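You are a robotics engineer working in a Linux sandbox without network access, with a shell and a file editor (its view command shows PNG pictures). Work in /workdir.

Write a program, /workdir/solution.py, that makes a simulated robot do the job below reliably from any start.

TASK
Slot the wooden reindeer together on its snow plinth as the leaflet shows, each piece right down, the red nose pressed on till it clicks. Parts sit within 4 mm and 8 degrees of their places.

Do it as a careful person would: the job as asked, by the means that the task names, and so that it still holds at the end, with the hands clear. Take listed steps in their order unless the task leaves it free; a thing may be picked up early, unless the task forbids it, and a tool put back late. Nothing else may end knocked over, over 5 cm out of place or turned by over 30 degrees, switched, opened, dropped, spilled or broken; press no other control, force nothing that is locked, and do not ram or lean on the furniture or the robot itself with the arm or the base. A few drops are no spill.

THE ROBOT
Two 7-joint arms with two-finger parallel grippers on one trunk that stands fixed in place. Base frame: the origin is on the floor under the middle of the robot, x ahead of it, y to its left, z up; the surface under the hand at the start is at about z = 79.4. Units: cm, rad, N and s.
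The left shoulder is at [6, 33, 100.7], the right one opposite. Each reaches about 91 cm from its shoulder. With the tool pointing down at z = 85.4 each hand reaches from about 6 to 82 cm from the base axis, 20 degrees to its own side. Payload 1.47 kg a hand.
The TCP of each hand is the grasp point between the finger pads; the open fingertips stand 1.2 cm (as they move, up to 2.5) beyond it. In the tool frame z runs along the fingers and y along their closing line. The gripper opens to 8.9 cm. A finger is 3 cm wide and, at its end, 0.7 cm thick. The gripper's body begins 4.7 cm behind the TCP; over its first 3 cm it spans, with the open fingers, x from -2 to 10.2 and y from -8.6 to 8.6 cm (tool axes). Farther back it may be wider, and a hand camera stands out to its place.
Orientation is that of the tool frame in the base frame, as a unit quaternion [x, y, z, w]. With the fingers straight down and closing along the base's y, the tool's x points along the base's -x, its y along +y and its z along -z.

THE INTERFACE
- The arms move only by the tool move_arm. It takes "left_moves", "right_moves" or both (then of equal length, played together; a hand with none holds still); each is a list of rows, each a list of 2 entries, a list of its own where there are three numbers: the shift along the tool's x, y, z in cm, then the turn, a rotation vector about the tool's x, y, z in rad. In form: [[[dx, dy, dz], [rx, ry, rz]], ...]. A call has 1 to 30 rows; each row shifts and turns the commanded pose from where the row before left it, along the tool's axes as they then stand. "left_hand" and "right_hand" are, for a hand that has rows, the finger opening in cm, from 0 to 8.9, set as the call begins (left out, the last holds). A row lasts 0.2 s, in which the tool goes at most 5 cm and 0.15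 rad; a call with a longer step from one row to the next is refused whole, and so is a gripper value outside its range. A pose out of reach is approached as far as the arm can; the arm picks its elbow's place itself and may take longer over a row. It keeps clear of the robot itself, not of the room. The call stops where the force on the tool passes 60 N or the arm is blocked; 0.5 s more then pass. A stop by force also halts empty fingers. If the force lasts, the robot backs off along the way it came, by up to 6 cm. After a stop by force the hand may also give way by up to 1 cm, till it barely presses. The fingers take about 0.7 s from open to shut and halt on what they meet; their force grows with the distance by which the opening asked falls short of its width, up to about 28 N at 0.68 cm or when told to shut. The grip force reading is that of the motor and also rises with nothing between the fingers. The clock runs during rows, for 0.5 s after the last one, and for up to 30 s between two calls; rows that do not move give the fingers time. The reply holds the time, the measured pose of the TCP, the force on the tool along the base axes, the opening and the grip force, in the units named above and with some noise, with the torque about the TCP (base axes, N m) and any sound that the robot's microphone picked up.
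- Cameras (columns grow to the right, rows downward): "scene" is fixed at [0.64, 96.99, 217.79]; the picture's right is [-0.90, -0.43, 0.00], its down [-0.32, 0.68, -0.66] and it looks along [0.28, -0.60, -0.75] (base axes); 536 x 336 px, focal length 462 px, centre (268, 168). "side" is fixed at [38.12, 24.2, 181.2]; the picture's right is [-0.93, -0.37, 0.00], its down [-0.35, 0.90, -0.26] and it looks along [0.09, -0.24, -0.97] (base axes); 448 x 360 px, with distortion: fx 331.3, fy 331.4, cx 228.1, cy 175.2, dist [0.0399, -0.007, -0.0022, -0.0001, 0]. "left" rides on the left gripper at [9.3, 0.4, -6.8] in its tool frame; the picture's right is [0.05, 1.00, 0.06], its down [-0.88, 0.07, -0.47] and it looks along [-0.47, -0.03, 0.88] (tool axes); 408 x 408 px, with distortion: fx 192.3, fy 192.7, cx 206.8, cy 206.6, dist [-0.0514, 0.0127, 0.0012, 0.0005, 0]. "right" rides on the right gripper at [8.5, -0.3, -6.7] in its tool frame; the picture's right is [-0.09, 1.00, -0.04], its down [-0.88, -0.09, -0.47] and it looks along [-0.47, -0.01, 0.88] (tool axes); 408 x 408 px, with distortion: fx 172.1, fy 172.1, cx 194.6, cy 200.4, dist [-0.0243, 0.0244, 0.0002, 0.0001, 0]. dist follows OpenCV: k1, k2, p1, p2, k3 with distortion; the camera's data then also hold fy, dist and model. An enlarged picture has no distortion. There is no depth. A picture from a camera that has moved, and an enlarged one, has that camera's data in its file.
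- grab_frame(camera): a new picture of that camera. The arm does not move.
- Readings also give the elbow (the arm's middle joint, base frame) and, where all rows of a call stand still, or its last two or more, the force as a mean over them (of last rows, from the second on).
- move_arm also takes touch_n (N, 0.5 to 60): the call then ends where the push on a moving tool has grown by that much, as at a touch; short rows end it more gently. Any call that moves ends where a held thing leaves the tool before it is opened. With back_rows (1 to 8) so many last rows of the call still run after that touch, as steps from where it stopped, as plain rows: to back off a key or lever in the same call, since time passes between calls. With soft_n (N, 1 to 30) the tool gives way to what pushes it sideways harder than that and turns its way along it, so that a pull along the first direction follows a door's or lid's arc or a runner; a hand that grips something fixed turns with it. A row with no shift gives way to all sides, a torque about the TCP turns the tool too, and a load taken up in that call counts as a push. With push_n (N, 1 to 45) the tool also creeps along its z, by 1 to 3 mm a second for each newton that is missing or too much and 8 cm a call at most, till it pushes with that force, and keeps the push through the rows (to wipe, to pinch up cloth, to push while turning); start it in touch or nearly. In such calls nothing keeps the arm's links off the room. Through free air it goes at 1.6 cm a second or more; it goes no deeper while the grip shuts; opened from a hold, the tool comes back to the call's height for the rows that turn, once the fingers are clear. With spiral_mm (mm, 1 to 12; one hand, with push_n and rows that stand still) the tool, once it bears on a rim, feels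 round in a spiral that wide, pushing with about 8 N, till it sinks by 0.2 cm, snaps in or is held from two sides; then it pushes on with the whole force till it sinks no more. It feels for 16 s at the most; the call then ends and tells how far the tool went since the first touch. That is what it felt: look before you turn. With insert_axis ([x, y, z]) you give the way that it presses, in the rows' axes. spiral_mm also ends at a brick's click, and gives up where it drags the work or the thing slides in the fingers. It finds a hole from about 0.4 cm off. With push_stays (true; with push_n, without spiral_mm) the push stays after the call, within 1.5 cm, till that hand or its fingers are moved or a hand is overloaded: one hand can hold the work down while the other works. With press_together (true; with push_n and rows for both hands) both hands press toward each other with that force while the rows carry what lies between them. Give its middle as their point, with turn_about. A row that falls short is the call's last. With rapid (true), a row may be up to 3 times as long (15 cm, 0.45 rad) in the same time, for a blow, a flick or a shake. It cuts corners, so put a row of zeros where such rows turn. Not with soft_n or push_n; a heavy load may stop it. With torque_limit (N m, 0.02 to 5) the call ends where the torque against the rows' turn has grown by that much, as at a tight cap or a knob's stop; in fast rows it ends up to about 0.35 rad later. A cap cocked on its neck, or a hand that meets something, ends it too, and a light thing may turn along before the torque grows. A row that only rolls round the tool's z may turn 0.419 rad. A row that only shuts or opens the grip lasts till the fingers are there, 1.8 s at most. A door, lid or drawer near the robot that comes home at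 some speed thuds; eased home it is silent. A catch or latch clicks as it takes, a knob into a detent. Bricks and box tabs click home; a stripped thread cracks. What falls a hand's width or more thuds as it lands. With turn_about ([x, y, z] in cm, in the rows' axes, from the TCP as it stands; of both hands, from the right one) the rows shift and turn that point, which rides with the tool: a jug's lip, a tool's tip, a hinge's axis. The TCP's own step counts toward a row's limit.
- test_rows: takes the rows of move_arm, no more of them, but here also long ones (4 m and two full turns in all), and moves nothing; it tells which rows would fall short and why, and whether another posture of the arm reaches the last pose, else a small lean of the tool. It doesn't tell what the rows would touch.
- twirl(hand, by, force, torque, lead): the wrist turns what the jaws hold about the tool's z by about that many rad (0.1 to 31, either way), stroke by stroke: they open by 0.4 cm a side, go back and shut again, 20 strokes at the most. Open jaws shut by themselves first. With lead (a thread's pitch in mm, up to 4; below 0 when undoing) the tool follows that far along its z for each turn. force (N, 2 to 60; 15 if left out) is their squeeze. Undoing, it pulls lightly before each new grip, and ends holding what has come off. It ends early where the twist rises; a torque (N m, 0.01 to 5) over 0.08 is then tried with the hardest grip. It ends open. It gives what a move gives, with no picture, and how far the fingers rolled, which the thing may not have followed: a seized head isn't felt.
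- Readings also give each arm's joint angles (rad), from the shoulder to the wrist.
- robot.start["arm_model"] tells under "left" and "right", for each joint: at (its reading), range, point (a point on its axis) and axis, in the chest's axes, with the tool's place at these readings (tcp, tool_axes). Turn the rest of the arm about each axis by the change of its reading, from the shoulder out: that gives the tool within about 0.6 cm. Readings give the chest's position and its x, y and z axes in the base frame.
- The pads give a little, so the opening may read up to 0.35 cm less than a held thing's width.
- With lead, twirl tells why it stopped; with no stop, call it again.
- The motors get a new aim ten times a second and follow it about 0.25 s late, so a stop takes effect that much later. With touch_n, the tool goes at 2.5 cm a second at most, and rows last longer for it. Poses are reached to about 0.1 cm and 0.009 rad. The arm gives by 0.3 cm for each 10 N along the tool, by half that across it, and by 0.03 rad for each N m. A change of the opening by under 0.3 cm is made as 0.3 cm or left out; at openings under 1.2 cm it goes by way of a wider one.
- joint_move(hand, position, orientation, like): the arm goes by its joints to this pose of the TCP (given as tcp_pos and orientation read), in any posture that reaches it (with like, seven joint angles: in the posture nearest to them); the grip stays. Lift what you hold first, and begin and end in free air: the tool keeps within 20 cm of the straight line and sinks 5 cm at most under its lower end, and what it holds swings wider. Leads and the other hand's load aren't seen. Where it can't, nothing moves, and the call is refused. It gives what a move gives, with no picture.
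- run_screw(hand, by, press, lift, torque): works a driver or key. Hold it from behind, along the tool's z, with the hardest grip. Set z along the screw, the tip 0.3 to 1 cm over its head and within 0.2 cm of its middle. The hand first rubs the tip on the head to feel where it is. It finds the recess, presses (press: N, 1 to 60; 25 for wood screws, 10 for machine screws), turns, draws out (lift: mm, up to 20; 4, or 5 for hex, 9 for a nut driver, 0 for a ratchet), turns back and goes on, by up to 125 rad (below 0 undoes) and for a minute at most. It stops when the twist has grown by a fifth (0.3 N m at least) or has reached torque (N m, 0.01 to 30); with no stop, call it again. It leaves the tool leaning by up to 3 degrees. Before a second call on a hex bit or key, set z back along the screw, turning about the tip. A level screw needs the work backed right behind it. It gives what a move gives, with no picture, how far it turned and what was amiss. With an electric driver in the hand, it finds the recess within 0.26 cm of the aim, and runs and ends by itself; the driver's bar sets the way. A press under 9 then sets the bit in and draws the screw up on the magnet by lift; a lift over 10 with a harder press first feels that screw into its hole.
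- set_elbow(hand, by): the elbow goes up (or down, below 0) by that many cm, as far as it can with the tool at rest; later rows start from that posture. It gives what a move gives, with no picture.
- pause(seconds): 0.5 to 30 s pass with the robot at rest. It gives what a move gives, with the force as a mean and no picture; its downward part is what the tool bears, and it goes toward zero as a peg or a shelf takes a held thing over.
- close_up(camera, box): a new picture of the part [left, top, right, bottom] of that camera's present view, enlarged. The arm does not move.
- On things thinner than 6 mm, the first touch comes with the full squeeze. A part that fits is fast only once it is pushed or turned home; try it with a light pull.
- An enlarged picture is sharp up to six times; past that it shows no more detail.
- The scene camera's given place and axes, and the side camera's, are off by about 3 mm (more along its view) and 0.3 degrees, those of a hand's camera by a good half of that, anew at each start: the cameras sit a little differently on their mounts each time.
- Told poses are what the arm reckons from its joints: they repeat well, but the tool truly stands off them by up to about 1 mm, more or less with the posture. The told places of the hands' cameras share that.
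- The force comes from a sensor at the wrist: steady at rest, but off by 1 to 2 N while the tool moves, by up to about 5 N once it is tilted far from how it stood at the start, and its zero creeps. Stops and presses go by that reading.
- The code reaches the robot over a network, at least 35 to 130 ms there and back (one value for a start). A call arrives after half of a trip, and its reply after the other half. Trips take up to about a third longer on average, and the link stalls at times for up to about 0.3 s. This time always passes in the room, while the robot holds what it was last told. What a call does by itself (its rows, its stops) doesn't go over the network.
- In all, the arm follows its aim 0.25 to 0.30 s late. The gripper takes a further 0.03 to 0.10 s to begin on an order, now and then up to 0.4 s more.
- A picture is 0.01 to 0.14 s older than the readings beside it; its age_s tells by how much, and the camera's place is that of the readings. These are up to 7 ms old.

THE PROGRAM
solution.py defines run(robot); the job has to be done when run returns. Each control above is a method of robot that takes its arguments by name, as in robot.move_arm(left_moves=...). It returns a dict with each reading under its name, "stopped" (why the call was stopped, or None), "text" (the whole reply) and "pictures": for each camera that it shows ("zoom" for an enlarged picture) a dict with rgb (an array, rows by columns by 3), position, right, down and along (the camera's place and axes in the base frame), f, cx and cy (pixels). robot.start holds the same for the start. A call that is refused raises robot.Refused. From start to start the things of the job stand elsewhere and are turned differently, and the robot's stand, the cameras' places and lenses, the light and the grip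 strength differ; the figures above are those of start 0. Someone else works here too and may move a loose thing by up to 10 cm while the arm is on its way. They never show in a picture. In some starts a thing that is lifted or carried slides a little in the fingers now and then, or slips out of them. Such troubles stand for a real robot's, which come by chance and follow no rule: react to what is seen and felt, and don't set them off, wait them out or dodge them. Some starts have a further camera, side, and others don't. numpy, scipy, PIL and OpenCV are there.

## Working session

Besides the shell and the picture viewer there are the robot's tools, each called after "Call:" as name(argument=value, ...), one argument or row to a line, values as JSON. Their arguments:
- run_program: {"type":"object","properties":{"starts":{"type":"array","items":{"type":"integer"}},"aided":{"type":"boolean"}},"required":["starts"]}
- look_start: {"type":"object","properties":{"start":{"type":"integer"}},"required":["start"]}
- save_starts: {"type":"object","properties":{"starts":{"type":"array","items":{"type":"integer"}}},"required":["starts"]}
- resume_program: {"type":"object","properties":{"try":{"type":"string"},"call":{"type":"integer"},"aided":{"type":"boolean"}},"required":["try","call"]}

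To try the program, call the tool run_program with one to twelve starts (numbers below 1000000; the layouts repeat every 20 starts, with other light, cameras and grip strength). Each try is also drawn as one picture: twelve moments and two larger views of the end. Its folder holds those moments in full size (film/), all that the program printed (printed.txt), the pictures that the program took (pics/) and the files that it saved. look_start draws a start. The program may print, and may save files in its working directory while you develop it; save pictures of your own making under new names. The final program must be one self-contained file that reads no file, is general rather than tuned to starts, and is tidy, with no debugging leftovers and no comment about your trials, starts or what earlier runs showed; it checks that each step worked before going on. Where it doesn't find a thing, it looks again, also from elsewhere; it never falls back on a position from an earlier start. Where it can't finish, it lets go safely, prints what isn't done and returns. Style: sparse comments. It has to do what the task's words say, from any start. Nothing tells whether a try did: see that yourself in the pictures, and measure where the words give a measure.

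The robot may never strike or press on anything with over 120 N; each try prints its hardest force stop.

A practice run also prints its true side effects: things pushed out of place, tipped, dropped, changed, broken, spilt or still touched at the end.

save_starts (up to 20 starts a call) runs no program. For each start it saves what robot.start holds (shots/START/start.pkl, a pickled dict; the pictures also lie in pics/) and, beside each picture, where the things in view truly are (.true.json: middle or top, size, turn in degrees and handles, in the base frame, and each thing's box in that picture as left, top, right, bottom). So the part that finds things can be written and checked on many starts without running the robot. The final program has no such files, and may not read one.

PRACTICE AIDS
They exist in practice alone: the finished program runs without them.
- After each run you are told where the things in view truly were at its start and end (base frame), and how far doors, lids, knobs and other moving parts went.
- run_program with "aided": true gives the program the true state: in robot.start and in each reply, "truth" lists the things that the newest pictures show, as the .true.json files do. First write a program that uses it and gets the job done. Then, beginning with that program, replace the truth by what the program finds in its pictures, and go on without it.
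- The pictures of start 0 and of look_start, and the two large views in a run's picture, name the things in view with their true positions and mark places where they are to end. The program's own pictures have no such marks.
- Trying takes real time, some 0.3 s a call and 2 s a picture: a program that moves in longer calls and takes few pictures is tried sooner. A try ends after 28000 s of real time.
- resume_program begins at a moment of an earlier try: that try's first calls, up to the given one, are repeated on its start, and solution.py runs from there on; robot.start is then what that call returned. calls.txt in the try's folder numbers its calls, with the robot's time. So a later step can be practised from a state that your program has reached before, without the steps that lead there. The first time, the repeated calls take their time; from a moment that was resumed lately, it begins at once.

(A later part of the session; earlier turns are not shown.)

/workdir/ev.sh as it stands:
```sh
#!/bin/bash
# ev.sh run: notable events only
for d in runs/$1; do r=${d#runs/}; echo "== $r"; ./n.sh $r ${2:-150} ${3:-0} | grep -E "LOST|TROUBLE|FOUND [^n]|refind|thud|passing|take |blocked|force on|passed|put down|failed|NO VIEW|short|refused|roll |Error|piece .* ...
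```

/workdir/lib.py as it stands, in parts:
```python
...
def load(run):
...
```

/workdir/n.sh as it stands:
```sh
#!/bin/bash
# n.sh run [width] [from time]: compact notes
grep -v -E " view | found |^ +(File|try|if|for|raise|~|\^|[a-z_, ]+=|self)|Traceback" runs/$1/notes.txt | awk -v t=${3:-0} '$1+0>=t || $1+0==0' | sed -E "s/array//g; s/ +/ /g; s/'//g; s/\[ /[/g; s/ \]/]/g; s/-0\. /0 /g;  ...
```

```bash
cd /workdir && cat src/e_model.py src/k_grasp.py
```

```text
# The holders on the board: place in the board's axes and length.
HOLDERS = [(-19, 5.5, 7.8), (-31, 5.5, 7.8), (22.25, 5.5, 17.9), (-19, -4, 6.0), (-31, -4, 6.0), (-25, -13.5, 6.8),
           (17, -14.5, 4.0), (31, -14.5, 4.4), (25, -5, 4.4)]
PEG, CLEARING = np.array([7.0, -13.5, 0.8]), np.array([-4.0, -12.5, 0.0])
HOLDER_WIDE, HOLDER_HIGH = 2.1, 1.2
BOARD = (-37.0, 39.0, -19.0, 10.0)
BOARD_THICK = 0.9
ZONES, MIDDLE_ZONE = [(-36, -14, -16, 9), (4, 37, -20, 8)], (-14, 14, -22, 8)
OUTER_ZONES = [(4, 37, 2, 22), (-36, 4, 2, 22), (30, 50, -24, 12), (-52, -30, -24, 12)]
SEARCH_ORDER = ['body', 'legs', 'legs', 'antlers', 'saddle', 'nose', 'rib', 'rib', 'ears', 'tail']

# The leaflet's steps: the part, its place on what bears it, and how far above that the two first meet.
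Step = namedtuple('Step', 'name kind x z entry')
STEPS = [Step('front legs', 'legs', LEG_X, 0.6, 1.2), Step('hind legs', 'legs', -LEG_X, 0.6, 1.2),
         Step('body', 'body', 0.0, 7.8, 4.0), Step('nose', 'nose', 13.4, 10.42, 0.9),
         Step('front rib', 'rib', 2.6, 0.4, 4.8), Step('hind rib', 'rib', -2.6, 0.4, 4.6),
         Step('saddle', 'saddle', 0.0, 0.4, 4.6), Step('tail', 'tail', -7.2, 2.6, 2.45),
         Step('ears', 'ears', 7.0, 9.2, 2.5), Step('antlers', 'antlers', 9.3, 9.0, 2.7)]


def mirrored(half):
    return list(half) + [(-x, z) for x, z in reversed(half) if x > 0]


def rectangle(x, y, length, width):
    return [(x + a * length / 2, y + b * width / 2) for a, b in ((-1, -1), (1, -1), (1, 1), (-1, 1))]


class Plate:
    """Outlines (the first one anticlockwise, holes clockwise) drawn out along a third axis."""

    CELL = 0.02
    dark_cut, slack = 1, 1.0

    def __init__(self, loops, thick=THICK, lying=False, spacing=0.16):
        self.loops = [np.array(loop, float) for loop in loops]
        self.half = thick / 2
        self.frame = pose([0, 0, self.half]) if lying else pose(R=rot([np.pi / 2, 0, 0]))
        self.low = np.r_[self.loops[0].min(0), -self.half]
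        self.high = np.r_[self.loops[0].max(0), self.half]
        points, tangents = [], []
        for loop in self.loops:
            for a, b in zip(loop, np.roll(loop, -1, 0)):
                n = max(1, int(round(np.linalg.norm(b - a) / spacing)))
                points.append(a + np.outer((np.arange(n) + 0.5) / n, b - a))
                tangents.append(np.tile(unit(b - a), (n, 1)))
        self.points, self.tangents = np.vstack(points), np.vstack(tangents)
        self.normals = self.tangents[:, ::-1] * [1, -1]
        self.origin = self.low[:2] - 0.1
        self.mask = np.zeros(np.ceil((self.high[:2] + 0.1 - self.origin) / self.CELL).astype(int)[::-1], np.uint8)
        cv2.fillPoly(self.mask, [np.round((v - self.origin) / self.CELL).astype(np.int32) for v in self.loops], 1)
        depth = cv2.distanceTransform(self.mask, cv2.DIST_L2, 3)[7::15, 7::15] * self.CELL
        cells = np.argwhere(depth > 0)
        self.area = (cells[:, ::-1] * 15 + 7) * self.CELL + self.origin
        self.inner = self.area[depth[depth > 0] > 0.2]
        self.corners = self.on_faces(self.loops[0])
        self.surface = self.on_faces(np.vstack([self.loops[0], self.points[::2], self.inner[::5]]))

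    def on_faces(self, flat):
        return np.vstack([np.c_[flat, np.full(len(flat), sign * self.half)] for sign in (-1, 1)])

    @staticmethod
    def shadows(corners):
        """Polygons that cover the plate in a picture, from its corners' pixels."""
        a, b = np.split(corners, 2)
        return [a, b, *np.stack([a, b, np.roll(b, 1, 0), np.roll(a, 1, 0)], 1)]

    def covers(self, points):
        cell = ((points[..., :2] - self.origin) / self.CELL + 0.5).astype(int)
        rows, columns = self.mask.shape
        return self.mask[np.clip(cell[..., 1], 0, rows - 1), np.clip(cell[..., 0], 0, columns - 1)] > 0

    def hides(self, eye, points):
        """Which points the plate hides from the eye, all in the plate's axes."""
        way = unit(eye - points)
        near, far = box_span(points, way, self.low, self.high)
        near = np.maximum(near, 0.0)
        hit = far > near + 0.02
        steps = near[hit, None] + (far - near)[hit, None] * np.linspace(0.02, 0.98, 20)
        hit[hit] = self.covers(points[hit, None] + steps[..., None] * way[hit, None]).any(1)
        return hit

    def face_points(self, eye):
        flat = self.inner[::max(1, len(self.inner) // 150)]
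        return np.c_[flat, np.full(len(flat), np.sign(eye[2]) * (self.half + 0.02))]

    def edges(self, eye):
        """Edge points facing the eye: place, tangent, outward way, whether the face (not the cut) lies inside."""
        cut = ((eye[:2] - self.points) * self.normals).sum(1) > 0
        found = []
        for sign in (-1, 1):
            face = sign * eye[2] > self.half + 0.05 * np.linalg.norm(eye - (self.low + self.high) / 2)
            keep = cut | face
            zero = np.zeros(keep.sum())
            out = np.c_[self.normals[keep], zero] if face else np.c_[zero, zero, zero + sign]
            found.append((np.c_[self.points[keep], zero + sign * self.half], np.c_[self.tangents[keep], zero],
                          out, zero + face, np.c_[self.normals[keep], zero + sign]))
        loop = self.loops[0]
        before, after = unit(loop - np.roll(loop, 1, 0)), unit(np.roll(loop, -1, 0) - loop)
        shown = [((eye[:2] - loop) * t[:, ::-1] * [1, -1]).sum(1) > 0 for t in (before, after)]
        keep = (shown[0] != shown[1]) & (before[:, 0] * after[:, 1] > before[:, 1] * after[:, 0])
        zero = np.zeros(keep.sum())
        out = np.where(shown[0][:, None], before, -after)[keep]
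        for level in (-0.5, 0.0, 0.5):
            found.append((np.c_[loop[keep], zero + level * self.half], np.c_[zero, zero, zero + 1],
                          np.c_[out, zero], zero, np.c_[unit(before - after)[keep], zero]))
        return [np.concatenate(column) for column in zip(*found)]


class Ball:
    """The nose, with the mouth of its hole at the origin. It answers the same questions as a plate."""

    dark_cut, slack = 0, 1.7
    frame = np.eye(4)
    centre = UP * NOSE_FLAT
    low, high = centre - NOSE_RADIUS, centre + NOSE_RADIUS

    def __init__(self):
        self.ways = spiral(80)
        self.points = self.corners = self.surface = np.maximum(self.centre + NOSE_RADIUS * self.ways, [-9, -9, 0])

    @staticmethod
    def shadows(corners):
        return [cv2.convexHull(corners)]

    def hides(self, eye, points):
        way, towards = unit(eye - points), self.centre - points
        return ((towards * way).sum(1) > 0.12) & (np.linalg.norm(np.cross(towards, way), axis=1) < NOSE_RADIUS)

    def face_points(self, eye):
        facing = self.ways @ unit(eye - self.centre)
        return self.surface[(facing > 0.4) & (facing < 0.85) & (self.surface[:, 2] > 0.1)]

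    def edges(self, eye):
        sight = unit(eye - self.centre)
        angles = np.linspace(0, 2 * np.pi, 48, endpoint=False)
        out = np.c_[np.cos(angles), np.sin(angles)] @ pointing(sight, np.cross(sight, [1.0, 0.1, 0.0]))[:, :2].T
        out = out[out[:, 2] * NOSE_RADIUS > 0.05 - NOSE_FLAT]
        return [self.centre + NOSE_RADIUS * out, np.cross(sight, out), out, np.ones(len(out)), out]


def box_span(points, way, low, high):
    way = np.where(np.abs(way) < 1e-9, 1e-9, way)
    a, b = (low - points) / way, (high - points) / way
    return np.minimum(a, b).max(-1), np.maximum(a, b).min(-1)


def holder(length):
    plate = Plate([rectangle(0, 0, length, HOLDER_WIDE), rectangle(0, 0, length - 1.3, 0.8)[::-1]], HOLDER_HIGH, True, 0.3)
    plate.dark_cut = 0
    return plate


def make_plates():
    plates = {name: Plate([mirrored(half)]) for name, half in HALF_OUTLINES.items()}
    plates['body'], plates['nose'] = Plate([BODY_OUTLINE]), Ball()
    angles = np.linspace(0, 2 * np.pi, 96, endpoint=False)
    holes = [rectangle(a * LEG_X, b * HOLE_Y, 0.8, 1.5)[::-1] for a in (-1, 1) for b in (-1, 1)]
    plates['plinth'] = Plate([np.c_[10.8 * np.cos(angles), 6 * np.sin(angles)]] + holes, PLINTH_HIGH, True)
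    plates['board'] = Plate([[(BOARD[i], BOARD[j]) for i, j in ((0, 2), (1, 2), (1, 3), (0, 3))]], BOARD_THICK, True, 0.3)
    plates['board'].frame = pose(-UP * BOARD_THICK / 2)
    return plates


class Thing:
    """A plate at a pose. `stretch` (level, upright) is shared by the whole kit."""

    def __init__(self, kind, plate, stretch, T=None):
        self.kind, self.plate, self.stretch, self.T = kind, plate, stretch, T

    @property
    def scale(self):
        return self.stretch[[0, 0, 1]]

    @property
    def shaping(self):
        return np.diag(np.r_[self.scale, 1]) @ self.plate.frame

    @property
    def A(self):
        return self.T @ self.shaping

    def at(self, points):
        return apply(self.T, np.asarray(points, float) * self.scale)

    @property
    def middle(self):
        return apply(self.A, (self.plate.low + self.plate.high) / 2)

    def outline(self):
        return apply(self.A, self.plate.corners)

    def cloud(self):
        return apply(self.A, self.plate.surface)

    def overlap(self, other):
        """The share of this plate that lies within another."""
        points = apply(inverse(other.A) @ self.A, np.pad(self.plate.inner, ((0, 0), (0, 1))))
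        return np.mean(other.plate.covers(points) & (np.abs(points[:, 2]) < other.plate.half))

    def hides(self, eye, points):
        back = inverse(self.A)
        return self.plate.hides(apply(back, eye), apply(back, points))


def fingertip(opening):
    """How far the fingertips stand beyond the TCP."""
    return np.interp(opening, [0, 2.5, 4.5, 6.5, 8.9], [2.5, 2.5, 2.35, 2.0, 1.2])


def hand_boxes(opening):
    """The hand as boxes (low corner, high corner) in the tool's axes."""
    w, tip = opening / 2, fingertip(opening)
    boxes = [((-2.4, -5.3, -8), (2.4, 5.3, -4.5)), ((-3.9, -5.5, -30), (3.9, 5.5, -8)),
             ((-5.0, -2.0, -11), (0, 2.0, -6.0)), ((3, -0.9, -12), (8, 0.9, -7.8)),
             ((7.2, -2.0, -10.8), (11.8, 2.0, -5.6))]
    finger = [(1.35, 0.7, 0, 4.0), (1.55, 0.7, 0.2, 4.0), (0.95, 1.25, 0.9, 4.0), (1.6, 1.7, 3.9, 7.5),
              (1.0, 2.9, 4.7, 7.5), (1.0, 4.1, 5.6, 8.0), (1.0, min(5.4, 8.6 - w), 6.5, 9.5)]
    for half, thick, start, end in finger:
        boxes += [((-half, w, tip - end), (half, w + thick, tip - start)),
                  ((-half, -w - thick, tip - end), (half, -w, tip - start))]
    return np.array(boxes)


def hand_points(opening, across=2):
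    shares = np.stack(np.meshgrid(np.linspace(0, 1, across), [0, 0.5, 1], [0, 0.35, 0.7, 1]), -1).reshape(-1, 1, 3)
    boxes = hand_boxes(opening)
    return (boxes[:, 0] + shares * (boxes[:, 1] - boxes[:, 0])).reshape(-1, 3)


def hand_hides(T, opening, eye, points):
    points = apply(inverse(T), points)
    way = apply(inverse(T), eye) - points
    length = np.linalg.norm(way, axis=1)
    boxes = hand_boxes(opening)[:, :, None]
    near, far = box_span(points, way / length[:, None], boxes[:, 0] - [0.15, 0.03, 0.15],
                         boxes[:, 1] + [0.15, 0.03, 0.15])
    return ((far > np.maximum(near, 0)) & (far < length - 3)).any(0)


def hand_clearance(T, opening, points):
    points = apply(inverse(T), points)
    points = points[(np.abs(points - [3, 0, -12]) < [11, 11, 17]).all(1)]
    if not len(points):
        return 2.0
    boxes = hand_boxes(opening)[:, :, None]
    gap = np.maximum(boxes[:, 0] - points, points - boxes[:, 1])
    return min(2.0, (np.linalg.norm(np.maximum(gap, 0), axis=2) + np.minimum(gap.max(2), 0)).min())


def hand_lowest(T, opening):
    boxes = hand_boxes(opening)
    return T[2, 3] + (boxes * T[2, :3]).min(1).sum(1).min()


# ---------------------------------------------------------------- grasps

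# hand: the tool's pose in the part's axes; wide and loose: the openings before the grip and after it.
Grasp = namedtuple('Grasp', 'cost by hand width wide loose')
PAD = 1.5


def face_grasps(part):
    """Grips on the two faces of a plate, with the fingers leaning in its plane."""
    cells = part.plate.area * part.stretch
    balance, width = cells[:, 0].mean(), THICK * part.stretch[0]
    grasps = []
    for lean in (0.0, 0.25, -0.25, 0.5, -0.5, 0.8, -0.8, 1.15, -1.15, 1.55, -1.55, 2.3, -2.3, np.pi):
        side, ahead = np.array([np.cos(lean), 0, np.sin(lean)]), np.array([np.sin(lean), 0, -np.cos(lean)])
        across, along = cells @ side[::2], cells @ ahead[::2]
        for offset in np.arange(np.ceil(across.min() * 3), across.max() * 3) / 3:
            under = np.abs(across - offset) < PAD
            for depth in along[under].min() + np.array([0.9, 1.3, 1.7, 2.2, 2.8, 3.5]):
                pad = cells[under & (along < depth)]
                area, lever = 0.09 * len(pad), abs(pad[:, 0].mean() - balance)
                if area < 1.5 or lever > 3.5:
                    continue
                cost = 3 / area + 0.2 * lever / np.sqrt(pad.var(0).sum()) + 0.6 * abs(lean)
                place = offset * side + (depth - fingertip(width)) * ahead
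                grasps += [Grasp(cost, 'faces', pose(place, pointing(ahead, sign * side)), width, 2.0, 1.3)
                           for sign in (-1, 1)]
    return grasps


def pinches(across, along, middle, reach):
    """Where pads that reach so far to either side of `middle` can pinch an outline: low, high, flaw."""
    away = np.abs(along - middle)
    core = np.sort(across[away < 0.6 * reach])
    for run in np.split(core, np.flatnonzero(np.diff(core) > 1.6) + 1) + [core]:
        if len(run) < 2 or not 0.9 < run[-1] - run[0] < 8.6:
            continue
        near = (across > run[0] - 1.2) & (across < run[-1] + 1.2)
        slants, touches, ends = [], [], []
        for sign, end in ((-1, run[0]), (1, run[-1])):
            out = sign * (across - end)
            most = out[near & (away < reach)].max()
            slants.append(2.5 * (out[near & (away < reach + 0.4)].max() - most))
            touches.append(along[near & (away < reach) & (out > most - 0.05)])
            ends.append(end + sign * most)
        skew = max(0, touches[0].min() - touches[1].max(), touches[1].min() - touches[0].max()) / np.ptp(ends)
        if max(slants) < 0.3 and skew < 0.12 and np.ptp(ends) < 8.6:
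            yield ends[0], ends[1], sum(slants) + 3 * skew, np.concatenate(touches).mean()


def edge_grasps(part):
    """Grips on two cut edges of a plate that lies on its side. A leaning finger grips with its corner."""
    cells = part.plate.area * part.stretch
    points = np.vstack([part.plate.points * part.stretch, cells])
    down = np.array([0, -np.sign(part.T[2, 1]), 0])
    grasps = []
    for angle in np.arange(0, np.pi - 0.01, np.pi / 18):
        closing, strip = np.array([np.cos(angle), 0, np.sin(angle)]), np.array([-np.sin(angle), 0, np.cos(angle)])
        across, along = points @ closing[::2], points @ strip[::2]
        for middle in np.arange(along.min(), along.max(), 0.3):
            for reach, leans in ((PAD - 0.2, [0.0]), (0.5, [0.45, -0.45, 0.75, -0.75])):
                for low, high, flaw, touch in set(pinches(across, along, middle, reach)):
                    width, centre = high - low, closing * (low + high) / 2
                    lever = np.linalg.norm((centre + touch * strip)[::2] - cells.mean(0))
                    for lean in leans:
                        ahead = np.cos(lean) * down + np.sin(lean) * strip
                        side = np.cos(lean) * strip - np.sin(lean) * down
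                        # the middle of the pad's rounded corner, or of its end
                        corner = centre + middle * strip + (THICK / 2 * part.stretch[0] - 0.08 - 0.35) * down
                        place = corner + np.sign(lean) * (PAD - 0.3) * side - (fingertip(width) - 0.35) * ahead
                        cost = 1.5 + 2 * flaw + 0.2 * lever + max(0, width - 7.6)
                        grasps += [Grasp(cost, 'edges', pose(place, pointing(ahead, sign * side)), width,
                                         min(width + 1.0, OPEN), min(width + 0.8, OPEN)) for sign in (-1, 1)]
    return grasps


def ball_grasps(part):
    """Grips on the nose's equator."""
    radius, grasps = NOSE_RADIUS * part.stretch[0], []
    for spin, lean in product(np.arange(24) * np.pi / 12, np.arange(-3, 4) * 0.3):
        R = rot(UP * spin) @ pointing(-UP, heading(0)) @ rot([0, lean, 0])
        for aside in (0.0, 0.45, -0.45, 0.9, -0.9):
            place = UP * NOSE_FLAT * part.stretch[1] - R @ [aside, 0, fingertip(2 * radius) - 0.55]
            grasps.append(Grasp(1.2 * abs(lean) + 0.6 * abs(aside), 'ball', pose(place, R), 2 * radius,
                                2 * radius + 1.2, 2 * radius + 0.8))
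    return grasps


def grasps_of(part):
    if part.kind == 'nose':
        grasps = ball_grasps(part)
    else:
        flatness = abs(part.T[2, 1])
        grasps = (face_grasps(part) if flatness < 0.93 else []) + (edge_grasps(part) if flatness > 0.4 else [])
    return sorted((g for g in grasps if (part.T @ g.hand)[2, 2] < -0.35), key=lambda g: g.cost)


def way_in(T):
    """The direction, about upward, along which the open fingers come and go."""
    return unit(UP - T[2, 1] * T[:3, 1])


def room(T, opening, way, points):
    """The hand's least clearance on its way to T."""
    points = points[np.linalg.norm(points - apply(T, [2, 0, -12]), axis=1) < 28]
    least = hand_clearance(T, opening, points)
    for back in (1.0, 2.2, 3.6, 5.2, 7.5):
        if least > 0:
            least = min(least, hand_clearance(shifted(T, back * way), opening, points))
    return least
```

```bash
cd /workdir && cat src/g_fit.py src/h_search.py src/f_plinth.py; cut -c1-130 src/d_shapes.py | head -12
```

```text
# ---------------------------------------------------------------- fitting shapes to pictures

def sample(image, pixels):
    pixels = np.asarray(pixels, np.float32)
    grid = pixels.reshape(len(pixels), -1, 2)
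    values = cv2.remap(image, grid[..., 0], grid[..., 1], cv2.INTER_LINEAR, borderMode=cv2.BORDER_REPLICATE)
    return values.reshape(pixels.shape[:-1] + image.shape[2:])


def ramp(value, zero, one):
    return np.clip((value - zero) / (one - zero), 0, 1)


def tint(rgb):
    """Brightness, red over green and green over blue, as logarithms."""
    log = np.log(rgb + 10.0)
    return np.stack([np.log(rgb.mean(-1) + 10.0), log[..., 0] - log[..., 1], log[..., 1] - log[..., 2]], -1)


def in_sight(picture, points, things):
    eye = picture.T[:3, 3]
    seen = picture.inside(picture.project(points), 3)
    for thing in things:
        seen[seen] = ~thing.hides(eye, points[seen])
    for T, opening in picture.hands:
        seen[seen] = ~hand_hides(T, opening, eye, points[seen])
    return seen


class Trace:
    """The edges of one thing in one picture."""

    def __init__(self, picture, thing, things):
        self.picture, self.thing = picture, thing
        plate, A = thing.plate, thing.A
        eye = apply(inverse(A), picture.T[:3, 3])
        self.pixel = max((thing.middle - picture.T[:3, 3]) @ picture.T[:3, 2], 5.0) / picture.f
        points, tangents, outward, face, clear = plate.edges(eye)
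        seen = in_sight(picture, apply(A, points + 0.06 * clear), things)
        across = points * [1, 1, -1]
        self.points, self.tangents, self.outward = points, tangents, outward
        pixels, normals = self.lines()
        band = ((picture.project(apply(A, across)) - pixels) * normals).sum(1)
        # contrast: 1 where the dark cut lies inside, -1 where it lies outside, 0 where only the face shows
        contrast = np.where(face > 0, np.where(band > 1.0, -1, 0), 1) * plate.dark_cut
        seen &= (face > 0) | (np.abs(band) > 2.5) | (tangents[:, 2] > 0.5)
        # edges that run toward the eye are thinned out in step with their foreshortening
        seen &= np.arange(len(seen)) * 0.618 % 1 < np.linalg.norm(np.cross(tangents, unit(eye - points)), axis=1)
        self.points, self.tangents, self.outward = points[seen], tangents[seen], outward[seen]
        self.contrast, self.count = contrast[seen], int(seen.sum())
        self.weight, self.found, self.normals = np.zeros(self.count), pixels[seen], normals[seen]
        inner = plate.face_points(eye)
        self.inner = inner[in_sight(picture, apply(A, inner), things)]

    def lines(self):
        A, project = self.thing.A, self.picture.project
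        pixels = project(apply(A, self.points))
        normals = unit(project(apply(A, self.points + 0.01 * self.tangents)) - pixels)[:, ::-1] * [1, -1]
        away = project(apply(A, self.points + 0.01 * self.outward)) - pixels
        return pixels, normals * np.where((normals * away).sum(1) < 0, -1, 1)[:, None]

    def search(self, reach):
        """Looks for each edge point within `reach` cm of where it is expected."""
        pixels, self.normals = self.lines()
        grain = max(1.0, 0.035 / self.pixel)
        reach = max(reach / self.pixel, 2.5 * grain)
        offsets = grain * np.arange(-np.ceil(reach / grain) - 3, np.ceil(reach / grain) + 3.1, 0.5)
        image = self.picture.smooth
        profile = sample(image, pixels[:, None] + offsets[:, None] * self.normals[:, None])
        slope = 2 * gaussian_filter1d(profile, 1.2, axis=1, order=1)
        contrast = self.contrast[:, None]
        colourful = np.sqrt(slope.mean(2) ** 2 + 6 * slope.var(2))
        slope = np.where(contrast == 0, colourful, contrast * slope.mean(2))
        inside, outside = np.roll(profile, 4, 1), np.roll(profile, -4, 1)
        step = contrast * np.log((outside.max(2) + 6) / (inside.max(2) + 6))
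        likely = np.where(contrast == 0, 1.0, ramp(step, -0.1, 0.5))
        if len(self.inner) >= 4:
            colour = np.median(tint(sample(image, self.picture.project(apply(self.thing.A, self.inner)))), axis=0)
            spread = np.r_[0.8 * self.thing.plate.slack, 0.12 + 0.35 * np.abs(colour[1:])]
            like = np.exp(-0.5 * (((tint(inside) - colour) / spread) ** 2).sum(2))
            likely = likely * np.where(contrast <= 0, like, 1.0)
        peak = (slope > np.roll(slope, 1, 1)) & (slope >= np.roll(slope, -1, 1)) & (np.abs(offsets) <= reach)
        merit = peak * likely * np.sqrt(ramp(slope / (profile.mean(2) + 25), 0.02, 0.16))
        k = np.clip((merit * np.exp(-0.7 * (offsets / reach) ** 2)).argmax(1), 1, len(offsets) - 2)
        n = np.arange(self.count)
        a, b, c = slope[n, k - 1], slope[n, k], slope[n, k + 1]
        offset = offsets[k] + 0.25 * grain * np.clip((c - a) / np.maximum(2 * b - a - c, 1e-6), -1, 1)
        self.found, self.weight = pixels + offset[:, None] * self.normals, merit[n, k]

    def misses(self):
        pixels = self.picture.project(apply(self.thing.A, self.points))
        return ((pixels - self.found) * self.normals).sum(1) * self.pixel

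    def hits(self):
        return (np.abs(self.misses()) < max(0.06, 1.1 * self.pixel) * self.thing.plate.slack) & (self.weight > 0.2)


def pose_knob(things, spread, frame=None):
    """Lets things move as one, in the axes of the first; spread holds the expected size of each of six changes."""
    base = things[0].T.copy() if frame is None else frame
    offsets = [inverse(base) @ thing.T for thing in things]

    def put(x):
        moved = base @ pose(x[:3], rot(x[3:]))
        for thing, offset in zip(things, offsets):
            thing.T = moved @ offset
    return put, np.array(spread, float)


def stretch_knob(stretch, spread):
    base = stretch.copy()

    def put(x):
        stretch[:] = base + x
    return put, np.array(spread, float)


def mount_knob(arm):
    def put(x):
        arm.correction = pose(x[:3], rot(x[3:]))
    return put, np.array([0.2, 0.2, 0.25, 0.003, 0.003, 0.003])


def place_knob(picture, spread=0.06):
    """The arm's own error at the moment of one picture."""
    def put(x):
        picture.offset = x
    return put, np.full(3, spread)


def fit(pictures, targets, things, knobs, reaches=(0.5, 0.3, 0.15, 0.08)):
    """Turns the knobs until the targets' edges lie on those in the pictures. Returns the traces."""
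    spread = np.concatenate([s for _, s in knobs])
    cuts = np.cumsum([len(s) for _, s in knobs])[:-1]
    x, traces = np.zeros(len(spread)), []

    def misses(values):
        for (put, _), part in zip(knobs, np.split(values * spread, cuts)):
            put(part)
        return np.concatenate([trace.misses() for trace in traces])

    for reach in reaches:
        traces = [Trace(picture, target, things) for picture in pictures for target in targets]
        traces = [trace for trace in traces if trace.count >= 5]
        if not traces:
            break
        for trace in traces:
            trace.search(reach)
        trust = np.concatenate([t.weight * min(1, 50 / t.count) / (0.03 ** 2 + t.pixel ** 2) for t in traces])
        width = np.concatenate([np.full(t.count, max(reach / 4, 0.8 * t.pixel)) for t in traces])
        base = misses(x)
        J = np.column_stack([(misses(x + step) - base) / 0.01 if s else 0 * base
                             for step, s in zip(0.01 * np.eye(len(x)), spread)])
        change = np.zeros(len(x))
        for ease in (3, 2, 1.4, 1, 1, 1):
            w = trust / (1 + ((base + J @ change) / (ease * width)) ** 2) ** 1.5
            change = -np.linalg.solve(J.T @ (J * w[:, None]) + np.eye(len(x)), J.T @ (w * base) + x)
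        x = x + change
        misses(x)
    return traces


def agreement(traces, thing=None, least=20):
    """The share of a thing's expected edges that the pictures show."""
    traces = [trace for trace in traces if thing in (None, trace.thing)]
    return sum(trace.hits().sum() for trace in traces) / max(least, sum(trace.count for trace in traces))


# ---------------------------------------------------------------- searching for parts

PAIRS = np.triu_indices(3)


def silhouette(picture, thing, mask):
    points = thing.outline()
    if ((points - picture.T[:3, 3]) @ picture.T[:3, 2]).min() > 1:
        for polygon in thing.plate.shadows(np.round(picture.project(points)).astype(np.int32)):
            cv2.fillPoly(mask, [polygon], 1)


class Evidence:
    """What the pixels of a picture look like against the board, and how its edges run in the board's axes."""

    def __init__(self, picture, board):
        self.picture = picture
        u, v = np.meshgrid(np.arange(*BOARD[:2], 0.5), np.arange(*BOARD[2:], 0.5))
        pixels = picture.project(board.at(np.c_[u.ravel(), v.ravel(), 0 * u.ravel()]))
        pixels = pixels[picture.inside(pixels)]
        soft = cv2.GaussianBlur(picture.smooth, (0, 0), 0.6)
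        colours = tint(soft)
        ground = sample(colours, pixels) if len(pixels) > 50 else colours.reshape(-1, 3)
        light, red, yellow = np.moveaxis(colours - np.median(ground, axis=0), 2, 0)
        self.red = ramp(red - 0.5 * np.abs(yellow), 0.35, 0.6)
        self.dark = ramp(light, -0.3, -0.7) * (1 - self.red)
        self.dark *= 1 - cv2.morphologyEx(self.dark, cv2.MORPH_OPEN, np.ones((int(picture.f / 20),) * 2, np.uint8))
        self.light = ramp(light, 0.15, 0.4)
        self.wood = ramp(red + yellow, 0.15, 0.35) * (1 - self.red)

        gx, gy = (cv2.Sobel(np.log(soft + 25), -1, i, 1 - i) / 8 for i in (1, 0))
        power = (gx * gx + gy * gy).mean(2) + 0.035 ** 2
        c, s = ((v.mean(2) / power)[..., None] for v in (gx * gx - gy * gy, 2 * gx * gy))
        axes = board.T[:3, :3].T @ picture.T[:3, :3]
        grid = np.stack(np.meshgrid(*(np.arange(n) for n in picture.size)), -1)
        a, b = (axes[:, i] - (grid[..., i, None] - picture.centre[i]) / picture.f * axes[:, 2] for i in (0, 1))
        (a1, a2), (b1, b2) = ([w[..., k] for k in PAIRS] for w in (a, b))
        self.runs = c * (b1 * b2 - a1 * a2) - s * (a1 * b2 + b1 * a2)

        far = picture.T[:3, 3] + 60 * picture.rays(grid[4::8, 4::8])
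        # the room's floor, which shows in front of the table, looks much like the parts
        v = apply(inverse(board.T), picture.on_level(grid[4::8, 4::8], board.T[2, 3]))[..., 1] / board.stretch[0]
        brown = cv2.morphologyEx(self.wood, cv2.MORPH_OPEN, np.ones((int(picture.f / 6),) * 2, np.uint8))
        hidden = 1.0 * ((v < BOARD[2] - 8) | (v < BOARD[2] - 2) & (brown[4::8, 4::8] > 0.3))
        for T, opening in picture.hands:
            hidden += hand_hides(T, opening, picture.T[:3, 3], far.reshape(-1, 3)).reshape(hidden.shape)
        self.hidden = cv2.resize(hidden, tuple(picture.size)) > 0.01

    def free(self, known):
        """The pixels that neither a hand nor a known thing accounts for."""
        mask = self.hidden.astype(np.uint8)
        for thing in known:
            silhouette(self.picture, thing, mask)
        return 1 - cv2.dilate(mask, np.ones((3, 3), np.uint8))

    def layers(self, kind, known):
        """Votes for a cut edge, a face and the six terms of an edge's run, then each pixel's weight."""
        face = {'saddle': self.red, 'tail': 0.5 - 0.5 * self.red, 'antlers': 0.5 + 0.3 * self.wood,
                'plinth': self.light}.get(kind, self.wood)
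        votes = np.dstack([self.dark, np.maximum(face, 0.5 * self.dark) - 0.5, self.runs, np.ones_like(face)])
        votes = cv2.GaussianBlur((votes * self.free(known)[..., None]).astype(np.float32), (0, 0), 1.0)
        return [np.ascontiguousarray(v) for v in np.split(votes, 3, axis=2)]


class Scan:
    """Votes of several pictures, level by level over a zone of the board, for where one part is."""

    CELL = 0.25

    def __init__(self, part, evidence, known, board, zone):
        self.part, self.board, self.levels = part, board, {}
        self.layers = [(e.picture, e.layers(part.kind, known)) for e in evidence]
        self.low = np.array(zone[::2]) * board.stretch[0]
        self.size = np.ceil((np.array(zone[1::2]) * board.stretch[0] - self.low) / self.CELL).astype(int)
        self.pad = int(0.6 * np.linalg.norm(part.plate.high - part.plate.low) / self.CELL) + 2

    def votes(self, level):
        if level not in self.levels:
            total, corner = 0, [*(self.low - self.pad * self.CELL), level * self.CELL]
            for picture, layers in self.layers:
                K = np.array([[picture.f, 0, picture.centre[0]], [0, picture.f, picture.centre[1]], [0, 0, 1]])
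                M = inverse(picture.T) @ self.board.T
                H = K @ np.column_stack([M[:3, 0] * self.CELL, M[:3, 1] * self.CELL, apply(M, corner)])
                total += np.dstack([cv2.warpPerspective(layer, H, tuple(self.size + 2 * self.pad),
                                                        flags=cv2.INTER_LINEAR | cv2.WARP_INVERSE_MAP)
                                    for layer in layers])
            self.levels[level] = np.ascontiguousarray(np.moveaxis(total[..., :8] / (total[..., 8:] + 0.7), 2, 0))
        return self.levels[level]

    def probes(self, A, spins):
        """Points of the part, each with the weights that it gives to the eight votes at each spin."""
        plate, upright = self.part.plate, abs(A[2, 2]) < 0.5
        top = 0.0 if upright else plate.half * np.sign(A[2, 2])
        cut, inner, rim, tangents = (v[::max(1, len(v) // n)] for v, n in (
            (plate.points[plate.normals @ A[2, :2] > 0.45], 30), (plate.inner, 30), (plate.points, 70),
            (plate.tangents, 70)))
        for layer, (points, side) in enumerate(((cut, 0.0), (inner, top))):
            yield from (((*point, side), np.eye(8)[[layer]] / len(points)) for point in points)
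        for i, (point, tangent) in enumerate(zip(rim, unit(tangents @ A[:3, :2].T))):
            runs = spins @ tangent
            terms = runs[:, PAIRS[0]] * runs[:, PAIRS[1]] * (2 - np.eye(3))[PAIRS]
            yield (*point, plate.half * (-1) ** i if upright else top), np.pad(2 / len(rim) * terms, ((0, 0), (2, 0)))

    def poses(self, R, height, count):
        """The likeliest poses, with their scores, of the part tilted by R with its lowest point at this height."""
        plate, rest = self.part.plate, pose(R=R)
        middle = apply(rest @ self.part.shaping, (plate.low + plate.high) / 2)
        rest[:3, 3] = [-middle[0], -middle[1], height - apply(rest @ self.part.shaping, plate.corners)[:, 2].min()]
        A, body = rest @ self.part.shaping, self.part.kind == 'body'
        repeats = 2 if R[2, 2] > 0.99 and not body else 1
        turns = np.radians(np.arange(0, 360 / repeats, 3 if body else 5))
        spins = np.array([rot(UP * turn) for turn in turns])
        scores = np.zeros((len(turns), self.size[1], self.size[0]), np.float32)
        for point, weights in self.probes(A, spins[1::3]):
            place = apply(A, point) / self.CELL
            votes = np.tensordot(weights.astype(np.float32), self.votes(round(place[2])), 1)
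            for k, (i, j, _) in enumerate(np.round(spins @ place).astype(int) + self.pad):
                scores[k] += votes[k // 3 % len(votes), j:j + self.size[1], i:i + self.size[0]]
        found = []
        for _ in range(count):
            k, j, i = np.unravel_index(scores.argmax(), scores.shape)
            place = [*(self.low + self.CELL * np.array([i, j])), 0]
            found.append((scores[k, j, i], self.board.T @ pose(place, spins[k]) @ rest))
            scores[np.cos((turns - turns[k]) * repeats) > 0.8, max(j - 5, 0):j + 6, max(i - 5, 0):i + 6] = -9
        return found

    def standing(self):
        return self.poses(np.eye(3), 0.0, 5)

    def lying(self):
        heights = np.array([-BOARD_THICK, 0, HOLDER_HIGH / 2, HOLDER_HIGH, PLINTH_HIGH]) * self.board.stretch[1]
        found = [v for R in self.faces() for height in heights for v in self.poses(R, height, 4)]
        return best_of(found, 10) + [v for height in heights[[0, -1]] for v in self.poses(np.eye(3), height, 2)]

    def leaning(self):
        return best_of([v for R in self.faces() for tilt in (0.25, 0.5, 0.8, 1.1, 1.35, 1.57)
                        for way in np.arange(8) * np.pi / 4 for height in (0.0, 1.5)
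                        for v in self.poses(rot(tilt * heading(way)) @ R, height, 1)], 24)

    def faces(self):
        return [rot([sign * np.pi / 2, 0, 0]) for sign in (1, -1)[:1 + (self.part.kind == 'body')]]


def best_of(scored, count):
    return sorted(scored, key=lambda v: -v[0])[:count]


def red_balls(evidence, known, radius):
    """Places where red blobs of the nose's size meet in two pictures."""
    rays, places = [], []
    for e in evidence:
        stats, middles = cv2.connectedComponentsWithStats(((e.red > 0.5) * e.free(known)).astype(np.uint8))[2:]
        for area, middle in zip(stats[1:, 4], middles[1:]):
            ray = e.picture.rays(middle)
            if area > 20:
                rays.append((e.picture.T[:3, 3], unit(ray), np.sqrt(area / np.pi / (ray @ ray) ** 1.5) / e.picture.f))
    for i, a in enumerate(rays):
        for b in rays[:i]:
            if np.linalg.norm(a[0] - b[0]) < 4:
                continue
            lengths = np.linalg.lstsq(np.c_[a[1], -b[1]], b[0] - a[0], rcond=None)[0]
            ends = [v[0] + v[1] * length for v, length in zip((a, b), lengths)]
            sizes = lengths * [a[2], b[2]] / radius
            if np.linalg.norm(ends[0] - ends[1]) < 0.7 and sizes.min() > 0.55 and sizes.max() < 1.35 \
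                    and all(np.linalg.norm(ends[0] - place) > 0.5 for place in places):
                places.append(np.mean(ends, 0))
    return places


def spot_hole(nose, pictures):
    """The way that the nose's hole opens, or None if no picture shows its rim, the one sharp ring on the bead."""
    ways, angles = spiral(6000), np.arange(20) * np.pi / 10
    ways = ways[ways[:, 2] > 0.1]
    a = unit(np.cross(ways, [0.3, 1.0, 0.1]))
    ring = a[:, None] * np.cos(angles)[:, None] + np.cross(ways, a)[:, None] * np.sin(angles)[:, None]
    scores, weights = np.zeros(len(ways)), np.full(len(ways), 0.3)
    for picture in pictures:
        light = np.log(picture.smooth[..., 0] + 10)
        rings = [sample(light, picture.project(nose.middle + (NOSE_FLAT * ways[:, None] + r * ring) * nose.stretch[0]))
                 for r in (0.28, 0.34, 0.4, 0.46, 0.52)]
        sharp = np.percentile(np.subtract(rings[2:], rings[:-2]).max(0), 25, axis=1)
        weight = ramp(ways @ unit(picture.T[:3, 3] - nose.middle), 0.3, 0.6)
        scores += weight * sharp
        weights += weight
    scores /= weights
    note('hole', 100 * scores.max(), 100 * np.median(scores), ways[scores.argmax()], np.degrees(np.arccos(-ways[scores.argmax(), 2])), off(nose), shot('hole', pictures, [nose]))  #D
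    return unit(np.maximum(scores - 0.85 * scores.max(), 0) @ ways) if scores.max() > 0.06 else None


# ---------------------------------------------------------------- finding the plinth

def ovals(picture):
    """Bright blobs that are level ovals of the plinth's proportions: (ray per cm of drop, length per cm, yaw)."""
    grey = cv2.GaussianBlur(cv2.cvtColor(picture.rgb, cv2.COLOR_RGB2GRAY), (0, 0), 0.7)
    eye, found = picture.T[:3, 3], []
    for level in range(90, 250, 10):
        for contour in cv2.findContours((grey > level).astype(np.uint8), cv2.RETR_LIST, cv2.CHAIN_APPROX_NONE)[0]:
            if cv2.contourArea(contour, True) > -200:
                continue
            flat = picture.on_level(contour[:, 0], eye[2] - 100)[:, :2] - eye[:2]
            middle, (short, long), angle = cv2.fitEllipse(flat.astype(np.float32))
            if not 1.62 * short < long < 2.0 * short:
                continue
            yaw = np.radians(angle + 90)
            local = (flat - middle) @ rot(UP * yaw)[:2, :2] / [long / 2, short / 2]
            rough = np.std(np.linalg.norm(local, axis=1))
            if rough < 0.03:
                found.append((rough, np.r_[middle, -100] / 100, long / 100, yaw))
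    kept = []
    for _, ray, length, yaw in sorted(found, key=lambda f: f[0]):
        if all(np.linalg.norm(ray - other[1]) > length / 3 for other in kept):
            kept.append((eye, ray, length, yaw))
    return kept


def match_ovals(found):
    """The plinth's pose and level stretch from two views that agree, or None."""
    best = (np.inf, None)
    for i, a in enumerate(found):
        for b in found[:i]:
            if np.linalg.norm(np.cross(unit(a[1]), unit(b[1]))) < 0.15 or abs(np.sin(a[3] - b[3])) > 0.12:
                continue
            drops = np.linalg.lstsq(np.c_[a[1], -b[1]], b[0] - a[0], rcond=None)[0]
            tops = [v[0] + v[1] * drop for v, drop in zip((a, b), drops)]
            sizes = drops * [a[2], b[2]] / 21.6
            if np.linalg.norm(tops[0] - tops[1]) > 2.5 or sizes.min() < 0.75 or sizes.max() > 1.25 \
                    or np.ptp(sizes) > 0.1 or drops.sum() > best[0]:
                continue
            near = int(np.argmin(drops))
            yaw = (a, b)[near][3] % np.pi - np.pi
            best = (drops.sum(), (pose(tops[near] - UP * PLINTH_HIGH * sizes[near], rot(UP * yaw)), sizes[near]))
    return best[1]


# ---------------------------------------------------------------- the kit
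# Outlines in cm at nominal size, anticlockwise; the kit's true stretch is measured in the run.

THICK, PLINTH_HIGH, NOSE_RADIUS, NOSE_FLAT = 0.6, 1.8, 1.0, 0.8
LEG_X, HOLE_Y, BACK_HIGH = 5.2, 2.5, 5.0

HALF_OUTLINES = {
    'legs': [(0, 7.6), (0.8, 7.3), (1.5, 6.0), (1.85, 4.2), (1.85, 0.25), (2.0, 0), (3.05, 0), (3.2, 0.25),
             (3.2, 1.7), (2.9, 4.2), (3.1, 8.0), (2.7, 10.3), (1.6, 11.8), (0.52, 11.8), (0.32, 11.5), (0.32, 9.8)],
    'rib': [(0.32, 2.8), (0.32, 0.3), (0.52, 0), (1.6, 0), (2.25, 1.1), (2.4, 2.6), (2.25, 4.0), (1.6, 5.2),
            (0.75, 5.78)],
    'saddle': [(0.32, 2.8), (0.32, 0.3), (0.52, 0), (2.05, 0), (2.65, 1.0), (2.8, 2.5), (2.7, 3.95),
```

```bash
cd /workdir && cat > pl.py <<'EOF'
import pickle, sys, numpy as np
np.set_printoptions(precision=2, suppress=True)
for run in sys.argv[1:]:
    try: L = pickle.load(open('runs/%s/log.pkl' % run, 'rb'))
    except Exception as e: print(run, e); continue
    last = None
    print('==', run)
    for k, f in enumerate(L['fits']):
        for t in f['truth'] or []:
            if t['name'] == 'snow plinth':
                c = np.array(t['centre'] if 'centre' in t else t['top'])
                if last is None or np.linalg.norm(c - last[0]) > 0.5:
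                    print(k, f['tag'], f['t'], c, t.get('turn', t.get('yaw')), 'prev seen', last and last[1])
                    last = [c, f['t']]
                last[1] = f['t']
EOF
python3 pl.py 036_start14 036_start125 036_start34 036_start1; ls runs/036_start14; head -c 1500 runs/036_start14/printed.txt
```

```text
== 036_start14
0 survey 61.0 [63.2 -0.4 82.3] -97.0 prev seen None
74 confirm 596.0 [61.9 -6.5 82.3] -103.0 prev seen 570.0
== 036_start125
0 survey 47.6 [44.9 -3.7 83.5] -99.0 prev seen None
64 confirm 488.9 [42.9  3.7 83.5] -130.0 prev seen 468.5
== 036_start34
0 survey 66.1 [63.2 -0.4 82.3] -97.0 prev seen None
88 confirm 664.2 [60.  -9.9 82.3] -88.0 prev seen 637.0
== 036_start1
0 survey 60.9 [55.6 -2.2 73.5] -104.0 prev seen None
20 support 190.1 [55.2  0.  73.5] -107.0 prev seen 178.9
calls.txt
film
film.png
log.pkl
notes.txt
pics
printed.txt
solution.py
The reindeer is built.
```

```bash
cd /workdir && ./ev.sh 036_start34 170; ./ev.sh 036_start14 170
```

```text
== 036_start34
 141.0 travel failed right [-1.26 .87 1.9 2.27 -1.29 .5 -2.29] [-.84 .82 1.78 2.25 1.46 -.63 1.4]
 190.6 LOST body slipped out of the fingers [25.87 5.55 8.22]
 190.6 TROUBLE the body slipped out of the fingers
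 200.2 FOUND body .94 [25.78 5.57 5.77] y [. 1. -.] z [. 0 1.] true [0  -.05 .09] 0
 215.9 LOST body slipped out of the fingers [25.63 5.61 18.36]
 215.9 TROUBLE the body slipped out of the fingers
 224.4 FOUND body .92 [25.74 5.57 5.81] y [0 1. -.] z [.01 0 1.] true [-.09 -.02 .13] 0
 269.4 roll None None
 282.5 put down nose [-. -. 1.] [. . -1.]
 324.3 roll left [50.19 2.34 82.32]
 356.8 NO VIEW left
 687.5 refind .92 [10.09 -1.81 0 . 0 9.] #91
 687.5 piece ears #93 .29 [. 0 . 0 0 .] 15 [24 .42] true [-.1  .04 .12] 0
 692.6 refind .9 [-.18 .01 0 . 0 -.6] #94
 696.6 refind .92 [.05 .06 0 . 0 .06] #97
 696.6 piece ears #99 .0 [. 0 . 0 0 .] true [.05 .01 .1] 0
 696.6 TROUBLE the ears and its place were not both seen
 696.6 put down ears [-. . 1.] [. -. -1.]
 753.0 NO VIEW left
 762.9 NO VIEW left
 762.9 TROUBLE the front legs does not sit right
 803.4 NO VIEW left
 813.6 NO VIEW left
 813.6 TROUBLE the front legs does not sit right
 853.5 NO VIEW left
 863.5 NO VIEW left
 863.5 TROUBLE the front legs does not sit right
 903.8 NO VIEW left
 913.9 NO VIEW left
 913.9 TROUBLE the front legs does not sit right
 954.5 NO VIEW left
 964.3 NO VIEW left
 964.3 TROUBLE the front legs does not sit right
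1004.2 NO VIEW left
1014.0 NO VIEW left
1014.0 TROUBLE the front legs does not sit right
1053.9 NO VIEW left
1063.7 NO VIEW left
1063.7 TROUBLE the front legs does not sit right
== 036_start14
 137.4 travel failed right [-1.28 .87 1.91 2.28 -1.25 .5 -2.33] [-.85 .83 1.79 2.25 1.47 -.63 1.37]
 214.6 roll None None
 229.4 put down nose [-. . 1.] [. -. -1.]
 267.8 roll left [50.43 6.86 82.43]
 297.5 NO VIEW left
 618.2 refind .98 [6.49 -.68 0 . 0 -5.64] #77
```

```bash
cd /workdir && awk '$1+0>=566 && $1+0<=600' runs/036_start14/notes.txt | cut -c1-260; grep -n -E " 5[6-9][0-9]\.[0-9]" runs/036_start14/calls.txt | cut -c1-160 | tail -32
```

```text
 566.8 down [ 0.11 -0.17  0.  ]
 570.0   support #72 [(132, 0.92), (119, 0.82)] [array([ 0.  , -0.03, -0.03, -0.43, -0.03, -0.  ])] [-0.   -0.01  0.02]
 570.0   piece tail #73 0.92 [0.06 0.07 0.09 0.32 0.25 0.19] 0 [(65, 0.94), (115, 0.91)] ('true', array([-0.03, -0.02,  0.21]), 0)
 570.0 SEATED tail 0.04 -0.07 0.42
 570.0 crowded left
 587.9 view left 0 [-11.09 -17.55  30.43] [ 0.27 -0.58 -0.77] [-1.12  0.85  1.84  1.95 -0.62  0.84 -2.52]
 587.9 pick ears right faces 1.37 tip [-2.33  0.    1.56] [0. 1. 0.] [ 0.  0. -1.] z [-0.  0. -1.]
 596.0 confirm ears #74 0.99 [90] [ 0.1  -0.06 -0.01 -0.05  0.11  0.05]
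 599.7 grip 0.65 0.61 [-0.3 -0.1  0.5] [ 0.06  0.06 -0.01]
374:374 561.3 s move_arm
375:375 561.3 s close_up
376:376 561.4 s close_up
377:377 562.6 s move_arm
378:378 563.9 s move_arm
379:379 566.8 s move_arm
380:380 568.0 s move_arm
381:381 570.0 s move_arm
382:382 570.0 s close_up
383:383 570.1 s close_up
384:384 574.2 s move_arm
385:385 575.3 s move_arm
386:386 578.7 s joint_move
387:387 578.8 s test_rows
388:388 579.8 s move_arm
389:389 586.2 s joint_move
390:390 586.5 s test_rows
391:391 587.9 s move_arm
392:392 593.4 s joint_move
393:393 593.5 s test_rows
394:394 594.5 s move_arm
395:395 596.0 s move_arm
396:396 596.1 s close_up
397:397 598.5 s move_arm
398:398 599.7 s move_arm
```

```bash
cd /workdir && awk '$1+0>=462 && $1+0<=492' runs/036_start125/notes.txt | cut -c1-260; head -3 runs/036_start125/calls.txt | cut -c1-300
```

```text
 465.3    ! left move_arm [ 0.1 -0.2  0.6] stopped in row 22 (left hand): touch
 465.3 down [ 0.06 -0.01  0.  ]
 468.5   support #62 [(218, 0.85), (326, 0.87)] [array([-0.01, -0.06, -0.03, -0.51, -0.04, -0.12])] [-0.02  0.05 -0.01]
 468.5   piece rib #63 0.86 [ 0.05 -0.02 -0.    0.06  0.31  0.24] 0 [(75, 0.73), (97, 0.96)] ('true', array([-0.02,  0.02, -0.13]), 0)
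 468.5 SEATED front rib 0.04 0.01 0.41
 482.5 view right 0 [ 15.75 -17.51  24.14] [ 0.24  0.27 -0.93] [-1.91  1.04  2.5   2.64 -0.59  1.1  -1.81]
 482.5 pick rib left faces 0.76 tip [-2.    0.    2.19] [0. 1. 0.] [ 0.  0. -1.] z [-0.  0. -1.]
 488.9 confirm rib #64 0.96 [80] [ 0.01 -0.02  0.01  0.19  0.01 -0.1 ]
1 3.9 s joint_move
2 8.2 s joint_move
3 8.3 s test_rows
```

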